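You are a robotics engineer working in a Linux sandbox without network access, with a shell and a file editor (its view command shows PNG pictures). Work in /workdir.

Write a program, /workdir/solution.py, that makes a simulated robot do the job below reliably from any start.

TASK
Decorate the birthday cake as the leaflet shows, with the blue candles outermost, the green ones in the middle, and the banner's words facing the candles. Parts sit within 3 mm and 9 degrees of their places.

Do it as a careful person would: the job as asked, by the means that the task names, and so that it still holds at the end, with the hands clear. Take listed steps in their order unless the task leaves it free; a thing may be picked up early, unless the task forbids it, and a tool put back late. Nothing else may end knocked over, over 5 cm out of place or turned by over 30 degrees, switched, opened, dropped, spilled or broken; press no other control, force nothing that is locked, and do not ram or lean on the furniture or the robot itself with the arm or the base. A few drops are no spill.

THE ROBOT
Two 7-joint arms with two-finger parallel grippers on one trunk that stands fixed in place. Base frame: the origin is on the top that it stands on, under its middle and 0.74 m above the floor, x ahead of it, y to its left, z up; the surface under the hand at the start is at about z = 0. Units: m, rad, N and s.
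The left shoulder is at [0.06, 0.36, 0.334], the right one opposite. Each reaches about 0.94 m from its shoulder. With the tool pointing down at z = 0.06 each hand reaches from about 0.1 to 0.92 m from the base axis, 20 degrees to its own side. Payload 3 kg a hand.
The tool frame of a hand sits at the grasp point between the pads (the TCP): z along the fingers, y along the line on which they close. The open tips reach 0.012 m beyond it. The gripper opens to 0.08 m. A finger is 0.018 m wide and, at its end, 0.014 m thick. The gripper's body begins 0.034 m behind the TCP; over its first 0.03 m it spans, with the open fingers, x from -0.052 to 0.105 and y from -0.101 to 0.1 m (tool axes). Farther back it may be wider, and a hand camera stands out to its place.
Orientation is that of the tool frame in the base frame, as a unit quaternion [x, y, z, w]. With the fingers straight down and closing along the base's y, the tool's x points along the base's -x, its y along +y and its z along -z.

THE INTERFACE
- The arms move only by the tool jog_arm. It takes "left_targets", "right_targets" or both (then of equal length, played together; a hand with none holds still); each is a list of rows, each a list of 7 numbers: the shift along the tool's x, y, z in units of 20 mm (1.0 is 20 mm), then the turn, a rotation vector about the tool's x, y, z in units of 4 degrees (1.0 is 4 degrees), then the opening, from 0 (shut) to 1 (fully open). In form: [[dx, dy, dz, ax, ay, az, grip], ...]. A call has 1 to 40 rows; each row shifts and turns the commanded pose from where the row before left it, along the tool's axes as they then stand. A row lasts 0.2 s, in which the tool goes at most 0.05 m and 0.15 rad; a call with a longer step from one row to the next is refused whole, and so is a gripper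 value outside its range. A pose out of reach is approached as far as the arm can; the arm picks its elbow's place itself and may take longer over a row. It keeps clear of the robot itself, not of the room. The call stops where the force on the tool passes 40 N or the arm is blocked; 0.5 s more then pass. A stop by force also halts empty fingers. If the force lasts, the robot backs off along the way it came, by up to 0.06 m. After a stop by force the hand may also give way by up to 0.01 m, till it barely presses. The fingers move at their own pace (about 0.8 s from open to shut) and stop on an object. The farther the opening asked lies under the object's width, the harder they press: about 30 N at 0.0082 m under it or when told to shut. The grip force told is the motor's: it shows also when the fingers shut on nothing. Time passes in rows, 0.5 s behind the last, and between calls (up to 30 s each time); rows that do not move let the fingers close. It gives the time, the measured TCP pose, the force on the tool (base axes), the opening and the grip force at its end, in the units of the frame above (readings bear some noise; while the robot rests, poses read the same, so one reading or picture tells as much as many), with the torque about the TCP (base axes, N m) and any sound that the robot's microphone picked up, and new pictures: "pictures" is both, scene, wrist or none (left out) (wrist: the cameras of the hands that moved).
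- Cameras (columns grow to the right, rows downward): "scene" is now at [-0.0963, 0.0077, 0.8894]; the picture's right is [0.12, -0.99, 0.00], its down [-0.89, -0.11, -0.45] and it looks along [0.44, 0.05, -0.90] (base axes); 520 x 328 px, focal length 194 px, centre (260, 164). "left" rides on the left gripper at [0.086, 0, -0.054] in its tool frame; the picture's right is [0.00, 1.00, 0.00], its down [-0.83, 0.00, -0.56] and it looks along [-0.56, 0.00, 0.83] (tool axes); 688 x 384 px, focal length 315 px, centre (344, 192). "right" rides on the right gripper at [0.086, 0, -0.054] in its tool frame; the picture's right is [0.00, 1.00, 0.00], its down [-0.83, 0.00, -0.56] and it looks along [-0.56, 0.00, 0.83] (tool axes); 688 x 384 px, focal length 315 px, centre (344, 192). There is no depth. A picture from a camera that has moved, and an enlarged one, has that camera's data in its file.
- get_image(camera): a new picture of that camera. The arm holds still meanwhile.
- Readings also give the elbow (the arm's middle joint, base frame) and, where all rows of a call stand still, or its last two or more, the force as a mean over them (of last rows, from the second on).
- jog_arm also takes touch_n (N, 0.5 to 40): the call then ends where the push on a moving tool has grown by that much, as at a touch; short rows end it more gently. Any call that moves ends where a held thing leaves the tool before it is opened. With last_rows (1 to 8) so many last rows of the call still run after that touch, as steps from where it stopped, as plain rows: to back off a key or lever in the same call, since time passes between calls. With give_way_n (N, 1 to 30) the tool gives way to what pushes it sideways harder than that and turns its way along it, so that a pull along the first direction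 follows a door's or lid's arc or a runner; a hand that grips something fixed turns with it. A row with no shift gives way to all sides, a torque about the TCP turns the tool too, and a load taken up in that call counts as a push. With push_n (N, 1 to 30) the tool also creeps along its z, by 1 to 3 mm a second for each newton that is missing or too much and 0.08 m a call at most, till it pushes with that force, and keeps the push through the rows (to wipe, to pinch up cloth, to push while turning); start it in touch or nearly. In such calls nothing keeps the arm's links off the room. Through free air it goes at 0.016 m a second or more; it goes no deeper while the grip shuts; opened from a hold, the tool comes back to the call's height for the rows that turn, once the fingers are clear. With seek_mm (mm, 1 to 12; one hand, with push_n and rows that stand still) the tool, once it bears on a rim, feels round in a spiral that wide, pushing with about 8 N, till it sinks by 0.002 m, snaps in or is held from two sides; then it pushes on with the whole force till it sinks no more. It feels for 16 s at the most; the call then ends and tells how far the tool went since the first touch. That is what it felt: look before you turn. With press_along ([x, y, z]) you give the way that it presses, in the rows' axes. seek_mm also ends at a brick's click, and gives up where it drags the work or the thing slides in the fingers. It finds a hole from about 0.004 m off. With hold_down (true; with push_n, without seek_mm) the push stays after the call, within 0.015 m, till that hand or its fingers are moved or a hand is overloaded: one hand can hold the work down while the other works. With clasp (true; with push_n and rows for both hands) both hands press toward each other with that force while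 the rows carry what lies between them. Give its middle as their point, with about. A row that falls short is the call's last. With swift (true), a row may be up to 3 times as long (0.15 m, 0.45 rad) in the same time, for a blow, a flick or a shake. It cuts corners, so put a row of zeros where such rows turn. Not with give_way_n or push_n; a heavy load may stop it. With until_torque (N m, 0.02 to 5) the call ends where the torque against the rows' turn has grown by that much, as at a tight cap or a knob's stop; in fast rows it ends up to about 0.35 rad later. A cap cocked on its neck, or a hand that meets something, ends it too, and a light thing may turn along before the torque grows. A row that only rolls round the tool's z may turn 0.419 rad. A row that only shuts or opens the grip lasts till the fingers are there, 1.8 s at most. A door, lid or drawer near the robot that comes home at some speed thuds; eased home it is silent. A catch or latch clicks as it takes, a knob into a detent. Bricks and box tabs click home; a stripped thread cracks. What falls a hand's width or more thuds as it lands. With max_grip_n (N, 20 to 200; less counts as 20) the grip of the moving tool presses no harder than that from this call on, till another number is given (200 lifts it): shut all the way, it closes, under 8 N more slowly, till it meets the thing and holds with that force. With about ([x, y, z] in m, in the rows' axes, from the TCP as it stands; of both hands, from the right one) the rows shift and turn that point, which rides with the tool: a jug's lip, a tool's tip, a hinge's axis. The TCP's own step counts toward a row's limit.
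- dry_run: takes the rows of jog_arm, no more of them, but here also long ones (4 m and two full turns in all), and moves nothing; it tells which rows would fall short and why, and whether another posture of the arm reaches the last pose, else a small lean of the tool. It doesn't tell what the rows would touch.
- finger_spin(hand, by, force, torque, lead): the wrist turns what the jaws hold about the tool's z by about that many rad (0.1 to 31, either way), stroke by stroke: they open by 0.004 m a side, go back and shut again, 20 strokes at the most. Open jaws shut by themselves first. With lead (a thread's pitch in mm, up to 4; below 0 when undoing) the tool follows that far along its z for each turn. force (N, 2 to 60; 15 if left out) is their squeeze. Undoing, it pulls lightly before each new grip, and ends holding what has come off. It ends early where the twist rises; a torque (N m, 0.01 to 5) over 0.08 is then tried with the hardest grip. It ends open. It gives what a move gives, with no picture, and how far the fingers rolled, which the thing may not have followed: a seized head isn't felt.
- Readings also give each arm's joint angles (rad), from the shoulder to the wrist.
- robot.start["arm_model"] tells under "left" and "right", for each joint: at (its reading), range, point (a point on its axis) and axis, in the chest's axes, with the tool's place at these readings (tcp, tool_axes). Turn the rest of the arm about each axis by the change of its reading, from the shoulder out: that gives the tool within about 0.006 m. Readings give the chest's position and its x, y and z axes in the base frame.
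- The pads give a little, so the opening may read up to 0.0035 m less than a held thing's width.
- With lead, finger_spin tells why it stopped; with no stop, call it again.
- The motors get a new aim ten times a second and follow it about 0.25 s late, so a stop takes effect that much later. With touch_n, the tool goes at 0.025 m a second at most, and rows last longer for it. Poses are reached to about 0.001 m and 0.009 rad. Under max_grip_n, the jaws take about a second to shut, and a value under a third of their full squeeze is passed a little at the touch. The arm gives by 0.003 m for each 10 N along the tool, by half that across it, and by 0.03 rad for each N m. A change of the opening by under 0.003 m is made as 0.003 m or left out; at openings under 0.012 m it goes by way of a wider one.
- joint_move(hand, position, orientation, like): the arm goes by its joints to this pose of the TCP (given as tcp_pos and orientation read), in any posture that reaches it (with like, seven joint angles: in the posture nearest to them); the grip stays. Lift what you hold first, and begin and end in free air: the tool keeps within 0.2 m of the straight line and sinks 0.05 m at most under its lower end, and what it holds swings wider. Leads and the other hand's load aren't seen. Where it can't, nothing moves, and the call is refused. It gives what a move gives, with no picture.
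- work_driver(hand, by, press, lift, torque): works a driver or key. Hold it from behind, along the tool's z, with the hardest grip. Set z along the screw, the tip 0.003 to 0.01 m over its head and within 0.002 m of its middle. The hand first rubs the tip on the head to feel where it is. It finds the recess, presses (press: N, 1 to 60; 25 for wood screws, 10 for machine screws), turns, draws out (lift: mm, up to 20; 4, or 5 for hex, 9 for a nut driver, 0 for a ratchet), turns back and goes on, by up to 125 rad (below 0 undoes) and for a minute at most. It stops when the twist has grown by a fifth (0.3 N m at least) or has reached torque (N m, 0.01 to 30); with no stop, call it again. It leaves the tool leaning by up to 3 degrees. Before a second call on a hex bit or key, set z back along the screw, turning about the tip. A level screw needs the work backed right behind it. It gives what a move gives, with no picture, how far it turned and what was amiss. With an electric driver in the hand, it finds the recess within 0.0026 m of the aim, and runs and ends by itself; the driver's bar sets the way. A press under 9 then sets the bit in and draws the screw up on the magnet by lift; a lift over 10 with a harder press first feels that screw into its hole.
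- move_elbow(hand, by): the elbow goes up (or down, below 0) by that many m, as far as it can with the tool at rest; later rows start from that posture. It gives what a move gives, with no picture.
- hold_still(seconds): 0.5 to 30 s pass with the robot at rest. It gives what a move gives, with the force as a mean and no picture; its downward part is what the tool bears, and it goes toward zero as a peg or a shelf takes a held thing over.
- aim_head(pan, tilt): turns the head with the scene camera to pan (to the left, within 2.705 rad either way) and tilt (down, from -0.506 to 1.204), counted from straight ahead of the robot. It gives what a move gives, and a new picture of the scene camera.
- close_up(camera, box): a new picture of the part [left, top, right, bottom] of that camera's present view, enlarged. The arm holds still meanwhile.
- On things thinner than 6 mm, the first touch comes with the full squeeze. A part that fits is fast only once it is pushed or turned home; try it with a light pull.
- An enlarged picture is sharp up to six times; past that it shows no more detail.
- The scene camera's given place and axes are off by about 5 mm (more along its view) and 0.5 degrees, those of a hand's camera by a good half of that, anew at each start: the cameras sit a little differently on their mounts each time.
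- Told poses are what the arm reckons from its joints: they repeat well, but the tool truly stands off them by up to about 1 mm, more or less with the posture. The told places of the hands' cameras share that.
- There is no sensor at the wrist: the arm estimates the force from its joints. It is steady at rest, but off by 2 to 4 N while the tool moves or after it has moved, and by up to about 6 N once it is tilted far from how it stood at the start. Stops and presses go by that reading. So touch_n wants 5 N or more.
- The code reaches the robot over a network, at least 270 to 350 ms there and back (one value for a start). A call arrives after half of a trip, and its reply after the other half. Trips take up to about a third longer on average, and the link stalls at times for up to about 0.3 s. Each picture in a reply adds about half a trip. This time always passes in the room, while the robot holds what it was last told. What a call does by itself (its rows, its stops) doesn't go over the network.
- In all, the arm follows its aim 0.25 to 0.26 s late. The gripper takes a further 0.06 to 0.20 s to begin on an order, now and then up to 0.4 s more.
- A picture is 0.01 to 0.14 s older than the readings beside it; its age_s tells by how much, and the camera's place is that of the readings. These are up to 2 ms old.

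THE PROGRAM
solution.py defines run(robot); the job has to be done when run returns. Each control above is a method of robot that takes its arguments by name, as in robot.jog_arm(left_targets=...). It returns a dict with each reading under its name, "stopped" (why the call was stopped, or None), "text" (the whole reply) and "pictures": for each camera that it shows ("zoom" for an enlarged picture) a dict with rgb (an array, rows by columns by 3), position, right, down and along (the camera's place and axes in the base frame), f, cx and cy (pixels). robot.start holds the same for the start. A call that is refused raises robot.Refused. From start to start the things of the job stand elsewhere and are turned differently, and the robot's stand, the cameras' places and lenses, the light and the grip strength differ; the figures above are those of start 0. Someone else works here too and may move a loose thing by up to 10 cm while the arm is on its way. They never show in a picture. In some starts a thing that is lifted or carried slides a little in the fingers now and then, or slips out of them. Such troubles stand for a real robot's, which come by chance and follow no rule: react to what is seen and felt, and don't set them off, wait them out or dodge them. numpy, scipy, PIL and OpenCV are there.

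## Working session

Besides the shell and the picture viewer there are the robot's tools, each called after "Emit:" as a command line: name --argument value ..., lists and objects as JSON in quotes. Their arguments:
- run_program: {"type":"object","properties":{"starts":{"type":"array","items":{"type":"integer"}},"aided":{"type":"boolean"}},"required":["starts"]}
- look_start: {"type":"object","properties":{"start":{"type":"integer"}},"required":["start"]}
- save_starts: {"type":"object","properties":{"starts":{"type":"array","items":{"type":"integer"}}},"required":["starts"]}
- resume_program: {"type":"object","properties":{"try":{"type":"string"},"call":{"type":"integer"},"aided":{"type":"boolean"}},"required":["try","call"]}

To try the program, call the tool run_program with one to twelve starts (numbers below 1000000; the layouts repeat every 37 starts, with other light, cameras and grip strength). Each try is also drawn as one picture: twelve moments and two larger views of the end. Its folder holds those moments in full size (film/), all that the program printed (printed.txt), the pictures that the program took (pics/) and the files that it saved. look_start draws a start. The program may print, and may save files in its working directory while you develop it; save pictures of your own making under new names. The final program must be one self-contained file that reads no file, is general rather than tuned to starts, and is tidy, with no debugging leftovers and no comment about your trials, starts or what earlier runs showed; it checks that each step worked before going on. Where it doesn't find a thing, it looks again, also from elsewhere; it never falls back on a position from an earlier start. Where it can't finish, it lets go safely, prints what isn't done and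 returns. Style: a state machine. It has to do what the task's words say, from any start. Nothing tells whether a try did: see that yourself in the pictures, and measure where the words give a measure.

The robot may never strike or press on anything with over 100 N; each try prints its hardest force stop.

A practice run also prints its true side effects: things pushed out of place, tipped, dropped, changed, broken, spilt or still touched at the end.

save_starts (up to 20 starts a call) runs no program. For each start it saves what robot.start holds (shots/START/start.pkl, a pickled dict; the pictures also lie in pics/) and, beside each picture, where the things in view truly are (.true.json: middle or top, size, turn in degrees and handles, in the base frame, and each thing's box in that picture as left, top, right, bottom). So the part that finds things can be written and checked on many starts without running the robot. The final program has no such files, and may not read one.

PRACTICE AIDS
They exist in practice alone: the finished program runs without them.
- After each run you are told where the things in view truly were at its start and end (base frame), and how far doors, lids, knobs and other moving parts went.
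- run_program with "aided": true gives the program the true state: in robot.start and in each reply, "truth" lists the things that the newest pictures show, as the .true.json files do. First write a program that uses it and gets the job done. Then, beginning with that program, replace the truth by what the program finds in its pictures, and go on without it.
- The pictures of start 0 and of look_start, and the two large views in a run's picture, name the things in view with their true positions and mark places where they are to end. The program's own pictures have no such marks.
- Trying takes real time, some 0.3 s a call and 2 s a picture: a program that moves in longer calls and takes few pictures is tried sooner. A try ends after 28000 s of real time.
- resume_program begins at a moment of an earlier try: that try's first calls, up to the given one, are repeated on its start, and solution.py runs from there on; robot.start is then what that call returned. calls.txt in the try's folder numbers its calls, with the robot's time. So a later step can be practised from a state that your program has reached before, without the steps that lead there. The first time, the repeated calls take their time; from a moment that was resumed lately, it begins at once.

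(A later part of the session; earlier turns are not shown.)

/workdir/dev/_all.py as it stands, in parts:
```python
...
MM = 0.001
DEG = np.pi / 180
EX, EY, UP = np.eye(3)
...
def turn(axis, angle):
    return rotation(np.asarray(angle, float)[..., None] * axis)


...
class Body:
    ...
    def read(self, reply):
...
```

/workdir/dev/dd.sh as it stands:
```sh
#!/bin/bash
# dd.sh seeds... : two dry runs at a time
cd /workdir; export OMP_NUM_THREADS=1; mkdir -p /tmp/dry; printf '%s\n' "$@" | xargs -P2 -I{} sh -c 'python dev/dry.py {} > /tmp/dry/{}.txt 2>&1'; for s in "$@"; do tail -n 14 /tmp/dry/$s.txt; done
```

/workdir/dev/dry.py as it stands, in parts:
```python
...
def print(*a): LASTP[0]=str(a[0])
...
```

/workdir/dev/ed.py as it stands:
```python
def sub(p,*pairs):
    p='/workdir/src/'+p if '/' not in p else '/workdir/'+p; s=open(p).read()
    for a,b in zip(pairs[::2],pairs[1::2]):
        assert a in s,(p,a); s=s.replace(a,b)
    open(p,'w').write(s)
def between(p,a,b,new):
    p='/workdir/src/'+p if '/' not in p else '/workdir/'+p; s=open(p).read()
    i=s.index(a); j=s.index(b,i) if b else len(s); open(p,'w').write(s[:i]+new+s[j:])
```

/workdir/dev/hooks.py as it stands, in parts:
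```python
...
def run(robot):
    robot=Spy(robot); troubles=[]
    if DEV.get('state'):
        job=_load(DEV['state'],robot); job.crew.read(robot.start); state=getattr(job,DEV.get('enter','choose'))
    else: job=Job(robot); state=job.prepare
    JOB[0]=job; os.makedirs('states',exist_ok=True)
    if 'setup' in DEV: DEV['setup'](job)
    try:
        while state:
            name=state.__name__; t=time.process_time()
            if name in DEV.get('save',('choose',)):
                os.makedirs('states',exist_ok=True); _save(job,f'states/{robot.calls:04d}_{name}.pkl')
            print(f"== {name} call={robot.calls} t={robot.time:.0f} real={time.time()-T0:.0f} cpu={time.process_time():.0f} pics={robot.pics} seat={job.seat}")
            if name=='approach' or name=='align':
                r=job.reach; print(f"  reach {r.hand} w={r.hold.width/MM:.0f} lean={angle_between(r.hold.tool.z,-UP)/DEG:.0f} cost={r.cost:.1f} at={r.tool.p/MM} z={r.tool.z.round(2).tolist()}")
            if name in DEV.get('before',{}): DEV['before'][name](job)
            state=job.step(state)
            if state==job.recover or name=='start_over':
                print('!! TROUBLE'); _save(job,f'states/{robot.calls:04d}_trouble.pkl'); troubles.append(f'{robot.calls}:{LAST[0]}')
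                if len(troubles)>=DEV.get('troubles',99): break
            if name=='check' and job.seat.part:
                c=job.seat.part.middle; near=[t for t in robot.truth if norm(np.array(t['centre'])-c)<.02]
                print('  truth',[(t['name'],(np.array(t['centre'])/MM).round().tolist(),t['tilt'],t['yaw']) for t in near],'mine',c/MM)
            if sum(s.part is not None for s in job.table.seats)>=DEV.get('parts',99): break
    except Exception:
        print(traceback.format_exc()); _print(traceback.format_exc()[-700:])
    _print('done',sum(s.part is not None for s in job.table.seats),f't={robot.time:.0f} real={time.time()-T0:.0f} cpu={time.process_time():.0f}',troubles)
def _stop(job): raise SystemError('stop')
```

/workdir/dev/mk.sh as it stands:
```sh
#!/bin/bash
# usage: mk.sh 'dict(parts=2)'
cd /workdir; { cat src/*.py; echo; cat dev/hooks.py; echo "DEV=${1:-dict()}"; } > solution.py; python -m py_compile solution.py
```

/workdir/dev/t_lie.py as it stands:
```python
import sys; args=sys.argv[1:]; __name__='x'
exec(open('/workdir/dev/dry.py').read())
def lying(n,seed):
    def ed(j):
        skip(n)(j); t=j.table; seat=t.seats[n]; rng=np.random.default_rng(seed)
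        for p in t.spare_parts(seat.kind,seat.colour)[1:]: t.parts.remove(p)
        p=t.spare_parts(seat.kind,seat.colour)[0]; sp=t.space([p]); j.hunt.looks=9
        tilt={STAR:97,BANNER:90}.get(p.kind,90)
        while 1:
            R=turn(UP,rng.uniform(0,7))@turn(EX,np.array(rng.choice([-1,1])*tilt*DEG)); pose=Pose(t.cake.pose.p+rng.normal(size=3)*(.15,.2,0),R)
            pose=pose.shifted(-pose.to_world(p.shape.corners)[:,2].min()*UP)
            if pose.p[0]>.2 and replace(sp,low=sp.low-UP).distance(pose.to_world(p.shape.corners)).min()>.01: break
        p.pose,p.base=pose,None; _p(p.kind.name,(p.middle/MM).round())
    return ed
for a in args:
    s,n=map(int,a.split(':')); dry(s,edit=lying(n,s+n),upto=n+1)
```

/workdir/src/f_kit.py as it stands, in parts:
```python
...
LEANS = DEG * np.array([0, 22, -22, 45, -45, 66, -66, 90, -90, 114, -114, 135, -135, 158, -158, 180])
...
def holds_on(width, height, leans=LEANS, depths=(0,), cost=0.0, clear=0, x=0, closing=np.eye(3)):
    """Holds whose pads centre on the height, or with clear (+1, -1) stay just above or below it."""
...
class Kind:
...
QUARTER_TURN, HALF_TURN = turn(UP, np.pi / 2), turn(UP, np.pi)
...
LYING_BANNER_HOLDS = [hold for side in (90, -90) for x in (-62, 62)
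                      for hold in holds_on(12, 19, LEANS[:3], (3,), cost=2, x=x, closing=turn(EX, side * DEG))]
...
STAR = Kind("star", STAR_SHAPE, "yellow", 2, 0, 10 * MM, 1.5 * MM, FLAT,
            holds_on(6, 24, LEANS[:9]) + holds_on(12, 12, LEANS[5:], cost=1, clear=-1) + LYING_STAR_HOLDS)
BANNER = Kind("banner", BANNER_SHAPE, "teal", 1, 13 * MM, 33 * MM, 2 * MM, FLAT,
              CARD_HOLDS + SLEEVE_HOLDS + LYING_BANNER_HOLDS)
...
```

```bash
cd /workdir; cat > /tmp/e1.py <<'E'
exec(open('/workdir/dev/ed.py').read())
between('f_kit.py','LYING_BANNER_HOLDS =','\nROSE = Kind(','''LYING_BANNER_HOLDS = [hold for face in (90, -90) for side in (np.eye(3), HALF_TURN) for x in (-62, 62)
                      for hold in holds_on(12, 19, LEANS[:3], (5,), cost=2, x=x, closing=turn(EX, face * DEG) @ side)]
LYING_STAR_HOLDS = holds_on(12, 6.5, DEG * np.array([-90, -102, -114]), (4, 6), cost=2, clear=-1, closing=QUARTER_TURN)
''')
E
python /tmp/e1.py; cat > /tmp/t1.py <<'E'
exec(open('/workdir/dev/lib.py').read())
for k,H in((STAR,LYING_STAR_HOLDS),(BANNER,LYING_BANNER_HOLDS)):
    print(k.name,[h in k.holds for h in H],[((h.tool.p/MM).round(1).tolist(),h.tool.x.round(1).tolist()) for h in H][:4])
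E
python /tmp/t1.py;  export OMP_NUM_THREADS=1; (timeout 500 python dev/t_lie.py 0:5 1:5 2:5 3:5 4:5 > /tmp/a.txt 2>&1 &  timeout 500 python dev/t_lie.py 0:6 1:6 2:6 3:6 4:6 5:7 > /tmp/b.txt 2>&1; wait); cat /tmp/a.txt /tmp/b.txt | cut -c1-220
```

```text
star [True, True, True, True, True, True] [([-0.0, -7.2, -3.7], [-0.0, -0.0, -1.0]), ([-0.0, -9.3, -3.7], [-0.0, -0.0, -1.0]), ([-0.0, -7.1, -5.2], [0.0, 0.2, -1.0]), ([-0.0, -9.0, -5.2], [0.0, 0.2, -1.0])]
banner [True, True, True, True, True, True, True, True, True, True, True, True, True, True, True, True, True, True, True, True, True, True, True, True] [([-62.0, -8.2, 19.0], [-1.0, 0.0, 0.0]), ([-58.9, -7.6, 19.0], [-0.9, -0.4, 0.0]), ([-65.1, -7.6, 19.0], [-0.9, 0.4, -0.0]), ([62.0, -8.2, 19.0], [-1.0, 0.0, 0.0])]
banner [ 275. -103.    7.]
seed 0 lay 0 yaw -91 done 6 cpu 20 passes 1 moves 12 {}
    N 1 dragged banner  0
banner [508. 217.   7.]
seed 1 lay 1 yaw 92 done 6 cpu 21 passes 1 moves 15 {}
    N 1 dragged banner  0
banner [261. 126.   7.]
seed 2 lay 2 yaw 176 done 6 cpu 10 passes 1 moves 13 {}
banner [ 312. -108.    7.]
seed 3 lay 3 yaw 95 done 6 cpu 8 passes 1 moves 8 {}
banner [ 532. -504.    7.]
seed 4 lay 4 yaw 0 done 6 cpu 12 passes 1 moves 15 {}
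star [536. 318.   5.]
seed 0 lay 0 yaw -91 done 7 cpu 15 passes 1 moves 15 {}
    N 1 dragged star  0
star [219. 153.   5.]
seed 1 lay 1 yaw 92 done 7 cpu 4 passes 1 moves 8 {}
star [235. 335.   5.]
seed 2 lay 2 yaw 176 done 7 cpu 15 passes 1 moves 12 {}
    N 1 dragged star  0
star [ 209. -166.    5.]
seed 3 lay 3 yaw 95 done 7 cpu 4 passes 1 moves 8 {}
star [ 392. -168.    5.]
seed 4 lay 4 yaw 0 done 7 cpu 18 passes 1 moves 13 {}
    N 2 dragged star  0
star [ 436. -101.    5.]
seed 5 lay 5 yaw 97 done 8 cpu 4 passes 1 moves 7 {}
```

```bash
cd /workdir; timeout 560 dev/dd.sh 3:14 108:14 2>&1 | cut -c1-200; python - <<'E'
s=open('/workdir/dev/hooks.py').read()
s=s.replace("if sum(s.part is not None for s in job.table.seats)>=DEV.get('parts',99): break","if sum(s.part is not None for s in job.table.seats)>=DEV.get('parts',99) or time.time()-T0>DEV.get('real',6600): break")
s=s.replace("    _print('done',sum(","    _print('done',sum(")
open('/workdir/dev/hooks.py','w').write(s)
E
dev/mk.sh 'dict(troubles=14)'
```

```text
seed 3 lay 3 yaw 95 done 20 cpu 60 passes 0 moves 32 {'choose': 40, 'align': 9}
seed 108 lay 8 yaw 6 done 20 cpu 69 passes 0 moves 34 {'choose': 38, 'align': 19}
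```

Emit:
run_program --starts '[74,75,84,89,78,86,77,82,83,85,92,93]' --aided true

```text
start 74: the program ran to its end; ended at 2094 s after 938 calls; force stops 0; side effects: none; picture: runs/023_start74/film.png
truly, at the start (base frame, m): birthday cake middle [0.351, 0.041, 0.047], turned -91.0 degrees; sugar rose middle [0.344, 0.469, 0.02], turned 118.0 degrees; sugar rose middle [0.517, 0.259, 0.02], turned -154.0 degrees; sugar rose middle [0.378, 0.245, 0.02], turned 14.0 degrees; candle holder middle [0.49, 0.35, 0.013], turned 65.0 degrees; candle holder middle [0.153, 0.109, 0.013], turned 29.0 degrees; candle holder middle [0.494, 0.319, 0.013], turned 58.0 degrees; striped banner post middle [0.385, -0.188, 0.081], turned -97.0 degrees; striped banner post middle [0.367, -0.338, 0.081], turned -97.0 degrees; birthday banner middle [0.334, -0.259, 0.038], turned -97.0 degrees; gold star middle [0.381, -0.237, 0.048], turned -97.0 degrees; gold star middle [0.375, -0.292, 0.048], turned -97.0 degrees; cake leaflet middle [0.631, 0.039, 0.133], turned -85.0 degrees; rose stand middle [0.357, 0.355, 0.015], turned -90.0 degrees; candle stand middle [0.308, -0.256, 0.026], turned -97.0 degrees
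truly, at the end (base frame, m): birthday cake middle [0.351, 0.041, 0.047], turned -91.0 degrees; sugar rose middle [0.36, 0.074, 0.086], turned 13.0 degrees; sugar rose middle [0.359, 0.007, 0.086], turned 150.0 degrees; sugar rose middle [0.337, 0.041, 0.086], turned 122.0 degrees; candle holder middle [0.283, 0.024, 0.084], turned -80.0 degrees; candle holder middle [0.302, 0.092, 0.084], turned 80.0 degrees; candle holder middle [0.332, -0.027, 0.084], turned -165.0 degrees; candle holder middle [0.3, -0.009, 0.084], turned 161.0 degrees; candle holder middle [0.283, 0.06, 0.084], turned -81.0 degrees; candle holder middle [0.334, 0.11, 0.084], turned -148.0 degrees; blue candle middle [0.334, 0.11, 0.127], turned 4.0 degrees; yellow candle middle [0.302, 0.092, 0.127], turned 84.0 degrees; green candle middle [0.283, 0.024, 0.127], turned -156.0 degrees; green candle middle [0.284, 0.061, 0.127], turned -127.0 degrees; yellow candle middle [0.3, -0.008, 0.127], turned -141.0 degrees; blue candle middle [0.332, -0.027, 0.127], turned 89.0 degrees
done 20 t=2094 real=5069 cpu=732 ['579:the seat of the white candle holder at (50.2, -50.2) mm is not to be made out', '633:the right hand did not get hold of the candle holder', '637:the candle holder is no longer there', '643:no hand gets at the candle holder']

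start 75: the program ran to its end; ended at 2483 s after 1045 calls; force stops 0; side effects: none; picture: runs/023_start75/film.png
truly, at the start (base frame, m): birthday cake middle [0.323, -0.055, 0.047], turned 92.0 degrees; sugar rose middle [0.541, 0.245, 0.02], turned 155.0 degrees; sugar rose middle [0.221, 0.282, 0.02], turned -101.0 degrees; sugar rose middle [0.169, 0.238, 0.02], turned 17.0 degrees; blue candle middle [0.314, -0.307, 0.043], turned -87.0 degrees; green candle middle [0.311, -0.247, 0.043], turned -87.0 degrees; yellow candle middle [0.318, -0.367, 0.043], turned -87.0 degrees; striped banner post middle [0.398, -0.226, 0.081], turned -87.0 degrees; striped banner post middle [0.406, -0.377, 0.081], turned -87.0 degrees; birthday banner middle [0.36, -0.305, 0.038], turned -87.0 degrees; gold star middle [0.403, -0.274, 0.048], turned -87.0 degrees; gold star middle [0.406, -0.33, 0.048], turned -87.0 degrees; cake leaflet middle [0.578, -0.045, 0.133], turned -88.0 degrees; candle stand middle [0.334, -0.306, 0.026], turned -87.0 degrees
truly, at the end (base frame, m): birthday cake middle [0.323, -0.055, 0.047], turned 92.0 degrees; sugar rose middle [0.313, -0.022, 0.086], turned -25.0 degrees; sugar rose middle [0.336, -0.055, 0.086], turned 30.0 degrees; sugar rose middle [0.315, -0.089, 0.086], turned 155.0 degrees; candle holder middle [0.344, -0.123, 0.084], turned -72.0 degrees; candle holder middle [0.339, 0.014, 0.084], turned 116.0 degrees; candle holder middle [0.371, -0.004, 0.084], turned -52.0 degrees; candle holder middle [0.374, -0.104, 0.084], turned 135.0 degrees; blue candle middle [0.344, -0.123, 0.127], turned -113.0 degrees; yellow candle middle [0.374, -0.104, 0.127], turned -43.0 degrees; yellow candle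 middle [0.371, -0.004, 0.127], turned -143.0 degrees; blue candle middle [0.338, 0.014, 0.127], turned -108.0 degrees; striped banner post middle [0.276, -0.117, 0.122], turned -163.0 degrees; striped banner post middle [0.272, 0.003, 0.122], turned 43.0 degrees; birthday banner middle [0.273, -0.057, 0.167], turned 92.0 degrees; gold star middle [0.274, -0.118, 0.205], turned 93.0 degrees
done 20 t=2482 real=6032 cpu=908 ['484:the right hand did not get hold of the candle holder', '543:the right hand did not get hold of the candle holder', '553:the right hand did not get hold of the candle holder', '597:the left camera gets no view of the seat', '609:the left camera gets no view of the seat', '631:the left camera gets no view of the seat', '634:the left camera gets no view of the seat', '637:the left camera gets no view of the seat', '650:the left camera gets no view of the seat', '751:the left camera gets no view of the seat', '767:the left camera gets no view of the seat']

start 84: the program ran to its end; ended at 1844 s after 894 calls; force stops 0; side effects: none; picture: runs/023_start84/film.png
truly, at the start (base frame, m): birthday cake middle [0.389, -0.209, 0.047], turned -87.0 degrees; sugar rose middle [0.57, 0.188, 0.02], turned -98.0 degrees; sugar rose middle [0.504, -0.037, 0.02], turned -99.0 degrees; sugar rose middle [0.14, -0.027, 0.021], turned 57.0 degrees; candle holder middle [0.474, 0.047, 0.013], turned -95.0 degrees; birthday banner middle [0.308, -0.527, 0.038], turned -80.0 degrees; cake leaflet middle [0.641, -0.23, 0.133], turned -90.0 degrees; candle stand middle [0.283, -0.531, 0.026], turned -80.0 degrees; rose stand middle [0.357, 0.055, 0.015], turned -90.0 degrees
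truly, at the end (base frame, m): birthday cake middle [0.389, -0.209, 0.047], turned -87.0 degrees; sugar rose middle [0.398, -0.243, 0.086], turned 31.0 degrees; sugar rose middle [0.375, -0.209, 0.086], turned -62.0 degrees; sugar rose middle [0.395, -0.175, 0.086], turned 38.0 degrees; candle holder middle [0.341, -0.262, 0.084], turned 157.0 degrees; candle holder middle [0.368, -0.142, 0.084], turned 173.0 degrees; candle holder middle [0.336, -0.161, 0.084], turned 60.0 degrees; candle holder middle [0.374, -0.278, 0.084], turned -120.0 degrees; candle holder middle [0.319, -0.194, 0.084], turned -63.0 degrees; candle holder middle [0.321, -0.231, 0.084], turned 152.0 degrees; blue candle middle [0.368, -0.142, 0.127], turned 82.0 degrees; yellow candle middle [0.336, -0.161, 0.127], turned 163.0 degrees; green candle middle [0.321, -0.231, 0.127], turned 88.0 degrees; green candle middle [0.319, -0.194, 0.127], turned 2.0 degrees; yellow candle middle [0.341, -0.262, 0.127], turned -101.0 degrees; blue candle middle [0.373, -0.278, 0.127], turned -103.0 degrees
done 20 t=1844 real=4667 cpu=639 ['267:the seat of the teal banner at (0, 48) mm is not to be made out']

start 89: the program ran to its end; ended at 1838 s after 855 calls; force stops 0; side effects: none; picture: runs/023_start89/film.png
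truly, at the start (base frame, m): birthday cake middle [0.386, -0.118, 0.047], turned 179.0 degrees; sugar rose middle [0.26, -0.032, 0.021], turned -56.0 degrees; sugar rose middle [0.548, 0.245, 0.02], turned 109.0 degrees; sugar rose middle [0.247, 0.117, 0.021], turned 85.0 degrees; candle holder middle [0.474, 0.073, 0.013], turned 54.0 degrees; candle holder middle [0.495, 0.286, 0.013], turned 116.0 degrees; birthday banner middle [0.359, -0.432, 0.038], turned -96.0 degrees; cake leaflet middle [0.635, -0.122, 0.133], turned -92.0 degrees; candle stand middle [0.333, -0.429, 0.026], turned -96.0 degrees; rose stand middle [0.357, 0.155, 0.015], turned -90.0 degrees
truly, at the end (base frame, m): birthday cake middle [0.386, -0.118, 0.047], turned 179.0 degrees; sugar rose middle [0.42, -0.127, 0.086], turned -121.0 degrees; sugar rose middle [0.352, -0.126, 0.086], turned 128.0 degrees; sugar rose middle [0.386, -0.103, 0.086], turned 126.0 degrees; candle holder middle [0.437, -0.068, 0.084], turned 7.0 degrees; candle holder middle [0.406, -0.049, 0.084], turned -5.0 degrees; candle holder middle [0.368, -0.049, 0.084], turned 152.0 degrees; candle holder middle [0.318, -0.098, 0.084], turned -161.0 degrees; candle holder middle [0.455, -0.1, 0.084], turned -150.0 degrees; candle holder middle [0.336, -0.067, 0.084], turned -69.0 degrees; blue candle middle [0.455, -0.1, 0.127], turned -45.0 degrees; yellow candle middle [0.437, -0.068, 0.127], turned -36.0 degrees; green candle middle [0.368, -0.049, 0.127], turned -41.0 degrees; green candle middle [0.406, -0.049, 0.127], turned -171.0 degrees; yellow candle middle [0.336, -0.067, 0.127], turned -31.0 degrees; blue candle middle [0.317, -0.098, 0.127], turned 69.0 degrees
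done 20 t=1838 real=4574 cpu=660 ['496:the left hand did not get hold of the candle holder']

start 78: the program ran to its end; ended at 1649 s after 786 calls; force stops 0; side effects: none; picture: runs/023_start78/film.png
truly, at the start (base frame, m): birthday cake middle [0.261, -0.261, 0.047], turned 0.0 degrees; sugar rose middle [0.489, -0.146, 0.021], turned 14.0 degrees; sugar rose middle [0.406, -0.099, 0.02], turned -21.0 degrees; sugar rose middle [0.501, -0.237, 0.021], turned 34.0 degrees; candle holder middle [0.333, -0.08, 0.012], turned -7.0 degrees; candle holder middle [0.399, -0.365, 0.008], turned -136.0 degrees; candle holder middle [0.514, 0.117, 0.013], turned 97.0 degrees; striped banner post middle [0.356, -0.473, 0.081], turned -96.0 degrees; striped banner post middle [0.339, -0.623, 0.081], turned -96.0 degrees; birthday banner middle [0.306, -0.544, 0.038], turned -96.0 degrees; gold star middle [0.353, -0.521, 0.048], turned -96.0 degrees; gold star middle [0.347, -0.577, 0.048], turned -96.0 degrees; cake leaflet middle [0.625, -0.265, 0.133], turned -88.0 degrees; rose stand middle [0.357, 0.055, 0.015], turned -90.0 degrees; candle stand middle [0.28, -0.541, 0.026], turned -96.0 degrees; candy cane middle [0.467, 0.311, 0.044], turned -90.0 degrees
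truly, at the end (base frame, m): birthday cake middle [0.261, -0.261, 0.047], turned 0.0 degrees; sugar rose middle [0.227, -0.253, 0.086], turned -138.0 degrees; sugar rose middle [0.26, -0.275, 0.086], turned 131.0 degrees; sugar rose middle [0.294, -0.253, 0.086], turned 105.0 degrees; candle holder middle [0.192, -0.279, 0.084], turned 44.0 degrees; candle holder middle [0.242, -0.329, 0.084], turned -141.0 degrees; candle holder middle [0.329, -0.279, 0.084], turned 137.0 degrees; candle holder middle [0.211, -0.312, 0.084], turned 116.0 degrees; candle holder middle [0.312, -0.311, 0.084], turned -174.0 degrees; candle holder middle [0.28, -0.33, 0.084], turned -66.0 degrees; blue candle middle [0.26, -0.539, 0.043], turned -96.0 degrees; yellow candle middle [0.222, -0.475, 0.043], turned -96.0 degrees; green candle middle [0.209, -0.594, 0.043], turned -96.0 degrees; green candle middle [0.267, -0.48, 0.043], turned -96.0 degrees; yellow candle middle [0.254, -0.599, 0.043], turned -96.0 degrees; blue candle middle [0.215, -0.534, 0.043], turned -96.0 degrees
done 14 t=1648 real=4398 cpu=668 ['422:the candle holder does not come to rest over its seat', '741:no hand gets at the candle', '741:no hand gets at the candle', '741:no hand gets at the candle', '748:no hand gets at the candle', '748:no hand gets at the candle', '748:no hand gets at the candle', '748:no hand gets at the candle', '755:no hand gets at the candle', '755:no hand gets at the candle', '755:no hand gets at the candle', '755:no hand gets at the candle', '762:no hand gets at the candle', '762:no hand gets at the candle']

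start 86: the program ran to its end; ended at 1816 s after 928 calls; force stops 0; side effects: none; picture: runs/023_start86/film.png
truly, at the start (base frame, m): birthday cake middle [0.258, -0.209, 0.047], turned 7.0 degrees; sugar rose middle [0.416, 0.196, 0.02], turned 134.0 degrees; sugar rose middle [0.504, 0.049, 0.021], turned -3.0 degrees; sugar rose middle [0.121, 0.211, 0.021], turned 30.0 degrees; candle holder middle [0.452, -0.204, 0.008], turned -55.0 degrees; candle holder middle [0.501, -0.194, 0.008], turned -31.0 degrees; candle holder middle [0.128, 0.109, 0.008], turned -105.0 degrees; striped banner post middle [0.362, -0.445, 0.081], turned -96.0 degrees; striped banner post middle [0.345, -0.595, 0.081], turned -96.0 degrees; birthday banner middle [0.312, -0.517, 0.038], turned -96.0 degrees; cake leaflet middle [0.644, -0.273, 0.133], turned -90.0 degrees; candle stand middle [0.286, -0.514, 0.026], turned -96.0 degrees; rose stand middle [0.357, 0.055, 0.015], turned -90.0 degrees
truly, at the end (base frame, m): birthday cake middle [0.258, -0.209, 0.047], turned 7.0 degrees; sugar rose middle [0.291, -0.197, 0.086], turned -174.0 degrees; sugar rose middle [0.26, -0.223, 0.086], turned -26.0 degrees; sugar rose middle [0.224, -0.204, 0.086], turned 92.0 degrees; candle holder middle [0.247, -0.279, 0.084], turned -108.0 degrees; candle holder middle [0.214, -0.264, 0.084], turned 0.0 degrees; candle holder middle [0.313, -0.252, 0.084], turned 88.0 degrees; candle holder middle [0.328, -0.219, 0.084], turned 141.0 degrees; candle holder middle [0.284, -0.275, 0.084], turned -82.0 degrees; candle holder middle [0.192, -0.235, 0.084], turned -165.0 degrees; blue candle middle [0.192, -0.235, 0.127], turned -123.0 degrees; yellow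 candle middle [0.213, -0.264, 0.127], turned -138.0 degrees; green candle middle [0.284, -0.275, 0.127], turned 22.0 degrees; green candle middle [0.247, -0.28, 0.127], turned -119.0 degrees; yellow candle middle [0.313, -0.252, 0.127], turned -68.0 degrees; blue candle middle [0.328, -0.219, 0.127], turned -28.0 degrees
done 20 t=1816 real=4363 cpu=552 ['33:the rose is no longer there', '161:the left hand did not get hold of the rose', '174:the right hand did not get hold of the rose', '652:the right hand did not get hold of the candle holder', '656:the candle holder is no longer there']

start 77: the program ran to its end; ended at 1832 s after 902 calls; force stops 0; side effects: none; picture: runs/023_start77/film.png
truly, at the start (base frame, m): birthday cake middle [0.302, 0.108, 0.047], turned 95.0 degrees; sugar rose middle [0.392, 0.483, 0.02], turned 88.0 degrees; sugar rose middle [0.576, 0.296, 0.021], turned -163.0 degrees; sugar rose middle [0.229, 0.314, 0.02], turned -104.0 degrees; candle holder middle [0.59, 0.365, 0.008], turned 14.0 degrees; candle holder middle [0.62, 0.275, 0.012], turned -23.0 degrees; candle holder middle [0.456, 0.521, 0.013], turned -75.0 degrees; candle holder middle [0.47, 0.124, 0.013], turned 105.0 degrees; striped banner post middle [0.425, -0.155, 0.081], turned -76.0 degrees; striped banner post middle [0.46, -0.302, 0.081], turned -76.0 degrees; birthday banner middle [0.402, -0.239, 0.038], turned -76.0 degrees; rose stand middle [0.357, 0.355, 0.015], turned -90.0 degrees; cake leaflet middle [0.629, 0.016, 0.133], turned -90.0 degrees; candle stand middle [0.377, -0.246, 0.026], turned -76.0 degrees; candy cane middle [0.467, 0.611, 0.044], turned -90.0 degrees
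truly, at the end (base frame, m): birthday cake middle [0.302, 0.108, 0.047], turned 95.0 degrees; sugar rose middle [0.316, 0.109, 0.086], turned 152.0 degrees; sugar rose middle [0.291, 0.141, 0.086], turned -43.0 degrees; sugar rose middle [0.296, 0.074, 0.086], turned 113.0 degrees; candle holder middle [0.369, 0.133, 0.084], turned 62.0 degrees; candle holder middle [0.372, 0.096, 0.084], turned -97.0 degrees; candle holder middle [0.348, 0.162, 0.084], turned -171.0 degrees; candle holder middle [0.314, 0.178, 0.084], turned -34.0 degrees; candle holder middle [0.357, 0.063, 0.084], turned -61.0 degrees; candle holder middle [0.326, 0.041, 0.084], turned 137.0 degrees; blue candle middle [0.326, 0.041, 0.127], turned -89.0 degrees; yellow candle middle [0.357, 0.063, 0.127], turned -40.0 degrees; green candle middle [0.372, 0.095, 0.127], turned 0.0 degrees; yellow candle middle [0.347, 0.162, 0.127], turned -175.0 degrees; blue candle middle [0.314, 0.177, 0.127], turned -90.0 degrees; striped banner post middle [0.259, 0.044, 0.122], turned 45.0 degrees
done 20 t=1832 real=4517 cpu=577 ['368:the seat of the white candle holder at (-68.6, -18.4) mm is not to be made out', '391:the seat of the white candle holder at (-68.6, -18.4) mm is not to be made out', '407:the seat of the white candle holder at (-68.6, -18.4) mm is not to be made out', '455:the right camera gets no view of the seat', '458:the right camera gets no view of the seat', '461:the right camera gets no view of the seat', '471:the right camera gets no view of the seat']

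start 82: the program ran to its end; ended at 1721 s after 816 calls; force stops 1, the hardest at 40 N; side effects: none; picture: runs/023_start82/film.png
truly, at the start (base frame, m): birthday cake middle [0.336, -0.157, 0.047], turned -84.0 degrees; sugar rose middle [0.481, 0.105, 0.02], turned 153.0 degrees; sugar rose middle [0.464, 0.319, 0.02], turned 85.0 degrees; sugar rose middle [0.513, 0.196, 0.021], turned -65.0 degrees; candle holder middle [0.143, 0.208, 0.012], turned 147.0 degrees; candle holder middle [0.33, 0.254, 0.026], turned 165.0 degrees; candle holder middle [0.151, -0.041, 0.012], turned 59.0 degrees; candle holder middle [0.099, 0.089, 0.008], turned -29.0 degrees; blue candle middle [0.327, -0.418, 0.043], turned -96.0 degrees; yellow candle middle [0.289, -0.353, 0.043], turned -96.0 degrees; green candle middle [0.276, -0.472, 0.043], turned -96.0 degrees; green candle middle [0.334, -0.358, 0.043], turned -96.0 degrees; yellow candle middle [0.321, -0.477, 0.043], turned -96.0 degrees; blue candle middle [0.282, -0.413, 0.043], turned -96.0 degrees; striped banner post middle [0.423, -0.351, 0.081], turned -96.0 degrees; striped banner post middle [0.406, -0.501, 0.081], turned -96.0 degrees
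truly, at the end (base frame, m): birthday cake middle [0.336, -0.157, 0.047], turned -84.0 degrees; sugar rose middle [0.347, -0.19, 0.086], turned -44.0 degrees; sugar rose middle [0.34, -0.122, 0.086], turned 166.0 degrees; sugar rose middle [0.321, -0.159, 0.086], turned 21.0 degrees; candle holder middle [0.266, -0.147, 0.084], turned 144.0 degrees; candle holder middle [0.28, -0.113, 0.084], turned -68.0 degrees; candle holder middle [0.31, -0.091, 0.084], turned -166.0 degrees; candle holder middle [0.292, -0.213, 0.084], turned 149.0 degrees; candle holder middle [0.269, -0.184, 0.084], turned -176.0 degrees; candle holder middle [0.326, -0.228, 0.084], turned 156.0 degrees; blue candle middle [0.311, -0.091, 0.127], turned 66.0 degrees; yellow candle middle [0.28, -0.113, 0.127], turned 42.0 degrees; green candle middle [0.269, -0.184, 0.127], turned -8.0 degrees; green candle middle [0.266, -0.147, 0.127], turned -173.0 degrees; yellow candle middle [0.292, -0.213, 0.127], turned -98.0 degrees; blue candle middle [0.325, -0.228, 0.127], turned 42.0 degrees
done 20 t=1721 real=4309 cpu=529 ['612:the left arm was stopped on its way: stopped (left hand): the force on the tool passed its limit at 40 N (the readings are from after the stop); the commanded pose is now the measured one']

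start 83: the program ran to its end; ended at 1746 s after 855 calls; force stops 0; side effects: none; picture: runs/023_start83/film.png
truly, at the start (base frame, m): birthday cake middle [0.353, 0.06, 0.047], turned -92.0 degrees; sugar rose middle [0.682, 0.38, 0.021], turned -48.0 degrees; sugar rose middle [0.568, 0.335, 0.021], turned 81.0 degrees; sugar rose middle [0.249, 0.419, 0.02], turned 161.0 degrees; striped banner post middle [0.4, -0.272, 0.081], turned -94.0 degrees; birthday banner middle [0.363, -0.195, 0.038], turned -94.0 degrees; cake leaflet middle [0.636, 0.05, 0.133], turned -86.0 degrees; candle stand middle [0.338, -0.193, 0.026], turned -94.0 degrees; rose stand middle [0.357, 0.355, 0.015], turned -90.0 degrees
truly, at the end (base frame, m): birthday cake middle [0.353, 0.06, 0.047], turned -92.0 degrees; sugar rose middle [0.359, 0.026, 0.086], turned -97.0 degrees; sugar rose middle [0.362, 0.094, 0.086], turned 151.0 degrees; sugar rose middle [0.339, 0.061, 0.086], turned 154.0 degrees; candle holder middle [0.284, 0.045, 0.084], turned 151.0 degrees; candle holder middle [0.284, 0.081, 0.084], turned 53.0 degrees; candle holder middle [0.332, -0.008, 0.084], turned 20.0 degrees; candle holder middle [0.337, 0.13, 0.084], turned 3.0 degrees; candle holder middle [0.302, 0.012, 0.084], turned 115.0 degrees; candle holder middle [0.304, 0.112, 0.084], turned 119.0 degrees; blue candle middle [0.337, 0.13, 0.127], turned -102.0 degrees; yellow candle middle [0.304, 0.112, 0.127], turned 83.0 degrees; green candle middle [0.284, 0.045, 0.127], turned 38.0 degrees; green candle middle [0.284, 0.081, 0.127], turned 38.0 degrees; yellow candle middle [0.302, 0.012, 0.127], turned 108.0 degrees; blue candle middle [0.332, -0.008, 0.127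], turned -13.0 degrees
done 20 t=1746 real=4395 cpu=571 []

start 85: the program ran to its end; ended at 1759 s after 895 calls; force stops 0; side effects: none; picture: runs/023_start85/film.png
truly, at the start (base frame, m): birthday cake middle [0.393, -0.058, 0.047], turned -90.0 degrees; sugar rose middle [0.683, 0.248, 0.021], turned -174.0 degrees; sugar rose middle [0.177, 0.229, 0.021], turned -149.0 degrees; sugar rose middle [0.412, 0.126, 0.011], turned -120.0 degrees; candle holder middle [0.566, 0.385, 0.012], turned -156.0 degrees; candle holder middle [0.367, 0.42, 0.008], turned 68.0 degrees; candle holder middle [0.168, 0.109, 0.013], turned -138.0 degrees; candle holder middle [0.188, 0.191, 0.013], turned -104.0 degrees; yellow candle middle [0.401, -0.383, 0.043], turned -86.0 degrees; striped banner post middle [0.481, -0.241, 0.081], turned -86.0 degrees; striped banner post middle [0.49, -0.392, 0.081], turned -86.0 degrees; birthday banner middle [0.443, -0.32, 0.038], turned -86.0 degrees; gold star middle [0.486, -0.29, 0.048], turned -86.0 degrees; gold star middle [0.489, -0.345, 0.048], turned -86.0 degrees; cake leaflet middle [0.647, -0.034, 0.133], turned -91.0 degrees; candle stand middle [0.417, -0.322, 0.026], turned -86.0 degrees
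truly, at the end (base frame, m): birthday cake middle [0.393, -0.058, 0.047], turned -90.0 degrees; sugar rose middle [0.4, -0.093, 0.086], turned 104.0 degrees; sugar rose middle [0.401, -0.025, 0.086], turned -27.0 degrees; sugar rose middle [0.379, -0.058, 0.086], turned 65.0 degrees; candle holder middle [0.323, -0.076, 0.084], turned 141.0 degrees; candle holder middle [0.343, -0.109, 0.084], turned -157.0 degrees; candle holder middle [0.374, -0.127, 0.084], turned -67.0 degrees; candle holder middle [0.324, -0.04, 0.084], turned -57.0 degrees; candle holder middle [0.374, 0.01, 0.084], turned -145.0 degrees; candle holder middle [0.342, -0.008, 0.084], turned -160.0 degrees; blue candle middle [0.374, 0.011, 0.127], turned 95.0 degrees; yellow candle middle [0.342, -0.008, 0.127], turned -50.0 degrees; green candle middle [0.323, -0.076, 0.127], turned -141.0 degrees; green candle middle [0.324, -0.04, 0.127], turned -7.0 degrees; yellow candle middle [0.343, -0.109, 0.127], turned -90.0 degrees; blue candle middle [0.374, -0.127, 0.127], turned 40.0 degrees
done 20 t=1759 real=4338 cpu=528 ['768:the candle does not go in']

start 92: the program ran to its end; ended at 1988 s after 872 calls; force stops 0; side effects: none; picture: runs/023_start92/film.png
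truly, at the start (base frame, m): birthday cake middle [0.364, -0.314, 0.047], turned -90.0 degrees; sugar rose middle [0.552, -0.084, 0.02], turned 56.0 degrees; sugar rose middle [0.549, 0.015, 0.021], turned -71.0 degrees; sugar rose middle [0.171, -0.071, 0.021], turned -12.0 degrees; striped banner post middle [0.348, -0.596, 0.081], turned -126.0 degrees; striped banner post middle [0.26, -0.719, 0.081], turned -126.0 degrees; birthday banner middle [0.269, -0.634, 0.038], turned -126.0 degrees; gold star middle [0.321, -0.637, 0.048], turned -126.0 degrees; gold star middle [0.288, -0.683, 0.048], turned -126.0 degrees; rose stand middle [0.357, -0.045, 0.015], turned -90.0 degrees; candy cane middle [0.467, 0.211, 0.044], turned -90.0 degrees; candy cane middle [0.427, 0.211, 0.044], turned -90.0 degrees; pointed tree cookie middle [0.512, 0.243, 0.054], turned -90.0 degrees; cake leaflet middle [0.634, -0.437, 0.133], turned -86.0 degrees; candle stand middle [0.248, -0.619, 0.026], turned -126.0 degrees; gingerbread fence middle [0.382, 0.243, 0.03], turned -90.0 degrees
truly, at the end (base frame, m): birthday cake middle [0.364, -0.314, 0.047], turned -90.0 degrees; sugar rose middle [0.372, -0.348, 0.086], turned 180.0 degrees; sugar rose middle [0.372, -0.28, 0.086], turned 15.0 degrees; sugar rose middle [0.35, -0.314, 0.086], turned -38.0 degrees; candle holder middle [0.19, -0.761, 0.013], turned 130.0 degrees; green candle middle [0.19, -0.8, 0.037], turned -138.0 degrees; birthday banner middle [0.413, -0.315, 0.167], turned -91.0 degrees; gold star middle [0.415, -0.255, 0.205], turned -88.0 degrees; gold star middle [0.412, -0.374, 0.205], turned -90.0 degrees; candle stand middle [0.25, -0.623, 0.026], turned -124.0 degrees; candy cane middle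 [0.427, 0.211, 0.044], turned -90.0 degrees; candy cane middle [0.467, 0.211, 0.044], turned -90.0 degrees
done 13 t=1988 real=4910 cpu=716 ['328:the seat of the teal banner at (0, 48) mm is not to be made out', '350:the seat of the teal banner at (0, 48) mm is not to be made out', '751:the right hand did not get hold of the candle holder', '760:the right hand did not get hold of the candle holder', '769:the right hand did not get hold of the candle holder', '785:the right hand did not get hold of the candle holder', '794:the right hand did not get hold of the candle holder', '803:the right hand did not get hold of the candle holder', '812:the right hand did not get hold of the candle holder', '828:the right hand did not get hold of the candle holder', '837:the right hand did not get hold of the candle holder', '846:the right hand did not get hold of the candle holder', '855:the right hand did not get hold of the candle holder', '871:the right hand did not get hold of the candle holder']

start 93: the program ran to its end; ended at 1839 s after 907 calls; force stops 0; side effects: none; picture: runs/023_start93/film.png
truly, at the start (base frame, m): birthday cake middle [0.257, -0.149, 0.047], turned 175.0 degrees; sugar rose middle [0.199, 0.054, 0.02], turned -129.0 degrees; sugar rose middle [0.172, 0.234, 0.02], turned 170.0 degrees; sugar rose middle [0.454, -0.041, 0.02], turned 104.0 degrees; candle holder middle [0.534, 0.2, 0.008], turned -6.0 degrees; candle holder middle [0.527, 0.152, 0.013], turned 66.0 degrees; candle holder middle [0.132, 0.161, 0.012], turned 29.0 degrees; candle holder middle [0.241, 0.172, 0.012], turned 137.0 degrees; candle holder middle [0.511, -0.006, 0.008], turned 130.0 degrees; candle holder middle [0.469, 0.059, 0.013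], turned -68.0 degrees; blue candle middle [0.365, -0.43, 0.043], turned -92.0 degrees; yellow candle middle [0.322, -0.369, 0.043], turned -92.0 degrees; green candle middle [0.318, -0.489, 0.043], turned -92.0 degrees; green candle middle [0.367, -0.37, 0.043], turned -92.0 degrees; yellow candle middle [0.363, -0.49, 0.043], turned -92.0 degrees; blue candle middle [0.32, -0.429, 0.043], turned -92.0 degrees
truly, at the end (base frame, m): birthday cake middle [0.257, -0.149, 0.047], turned 175.0 degrees; sugar rose middle [0.258, -0.135, 0.086], turned -114.0 degrees; sugar rose middle [0.289, -0.16, 0.086], turned 82.0 degrees; sugar rose middle [0.221, -0.154, 0.086], turned 106.0 degrees; candle holder middle [0.312, -0.104, 0.084], turned -134.0 degrees; candle holder middle [0.19, -0.125, 0.084], turned 126.0 degrees; candle holder middle [0.244, -0.079, 0.084], turned -64.0 degrees; candle holder middle [0.327, -0.138, 0.084], turned -155.0 degrees; candle holder middle [0.282, -0.083, 0.084], turned 4.0 degrees; candle holder middle [0.211, -0.095, 0.084], turned 0.0 degrees; blue candle middle [0.326, -0.138, 0.127], turned -35.0 degrees; yellow candle middle [0.311, -0.103, 0.127], turned -25.0 degrees; green candle middle [0.244, -0.079, 0.127], turned -45.0 degrees; green candle middle [0.282, -0.083, 0.127], turned -85.0 degrees; yellow candle middle [0.211, -0.095, 0.127], turned -15.0 degrees; blue candle middle [0.189, -0.125, 0.127], turned -5.0 degrees
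done 20 t=1839 real=4641 cpu=596 ['472:the left camera gets no view of the seat']
```

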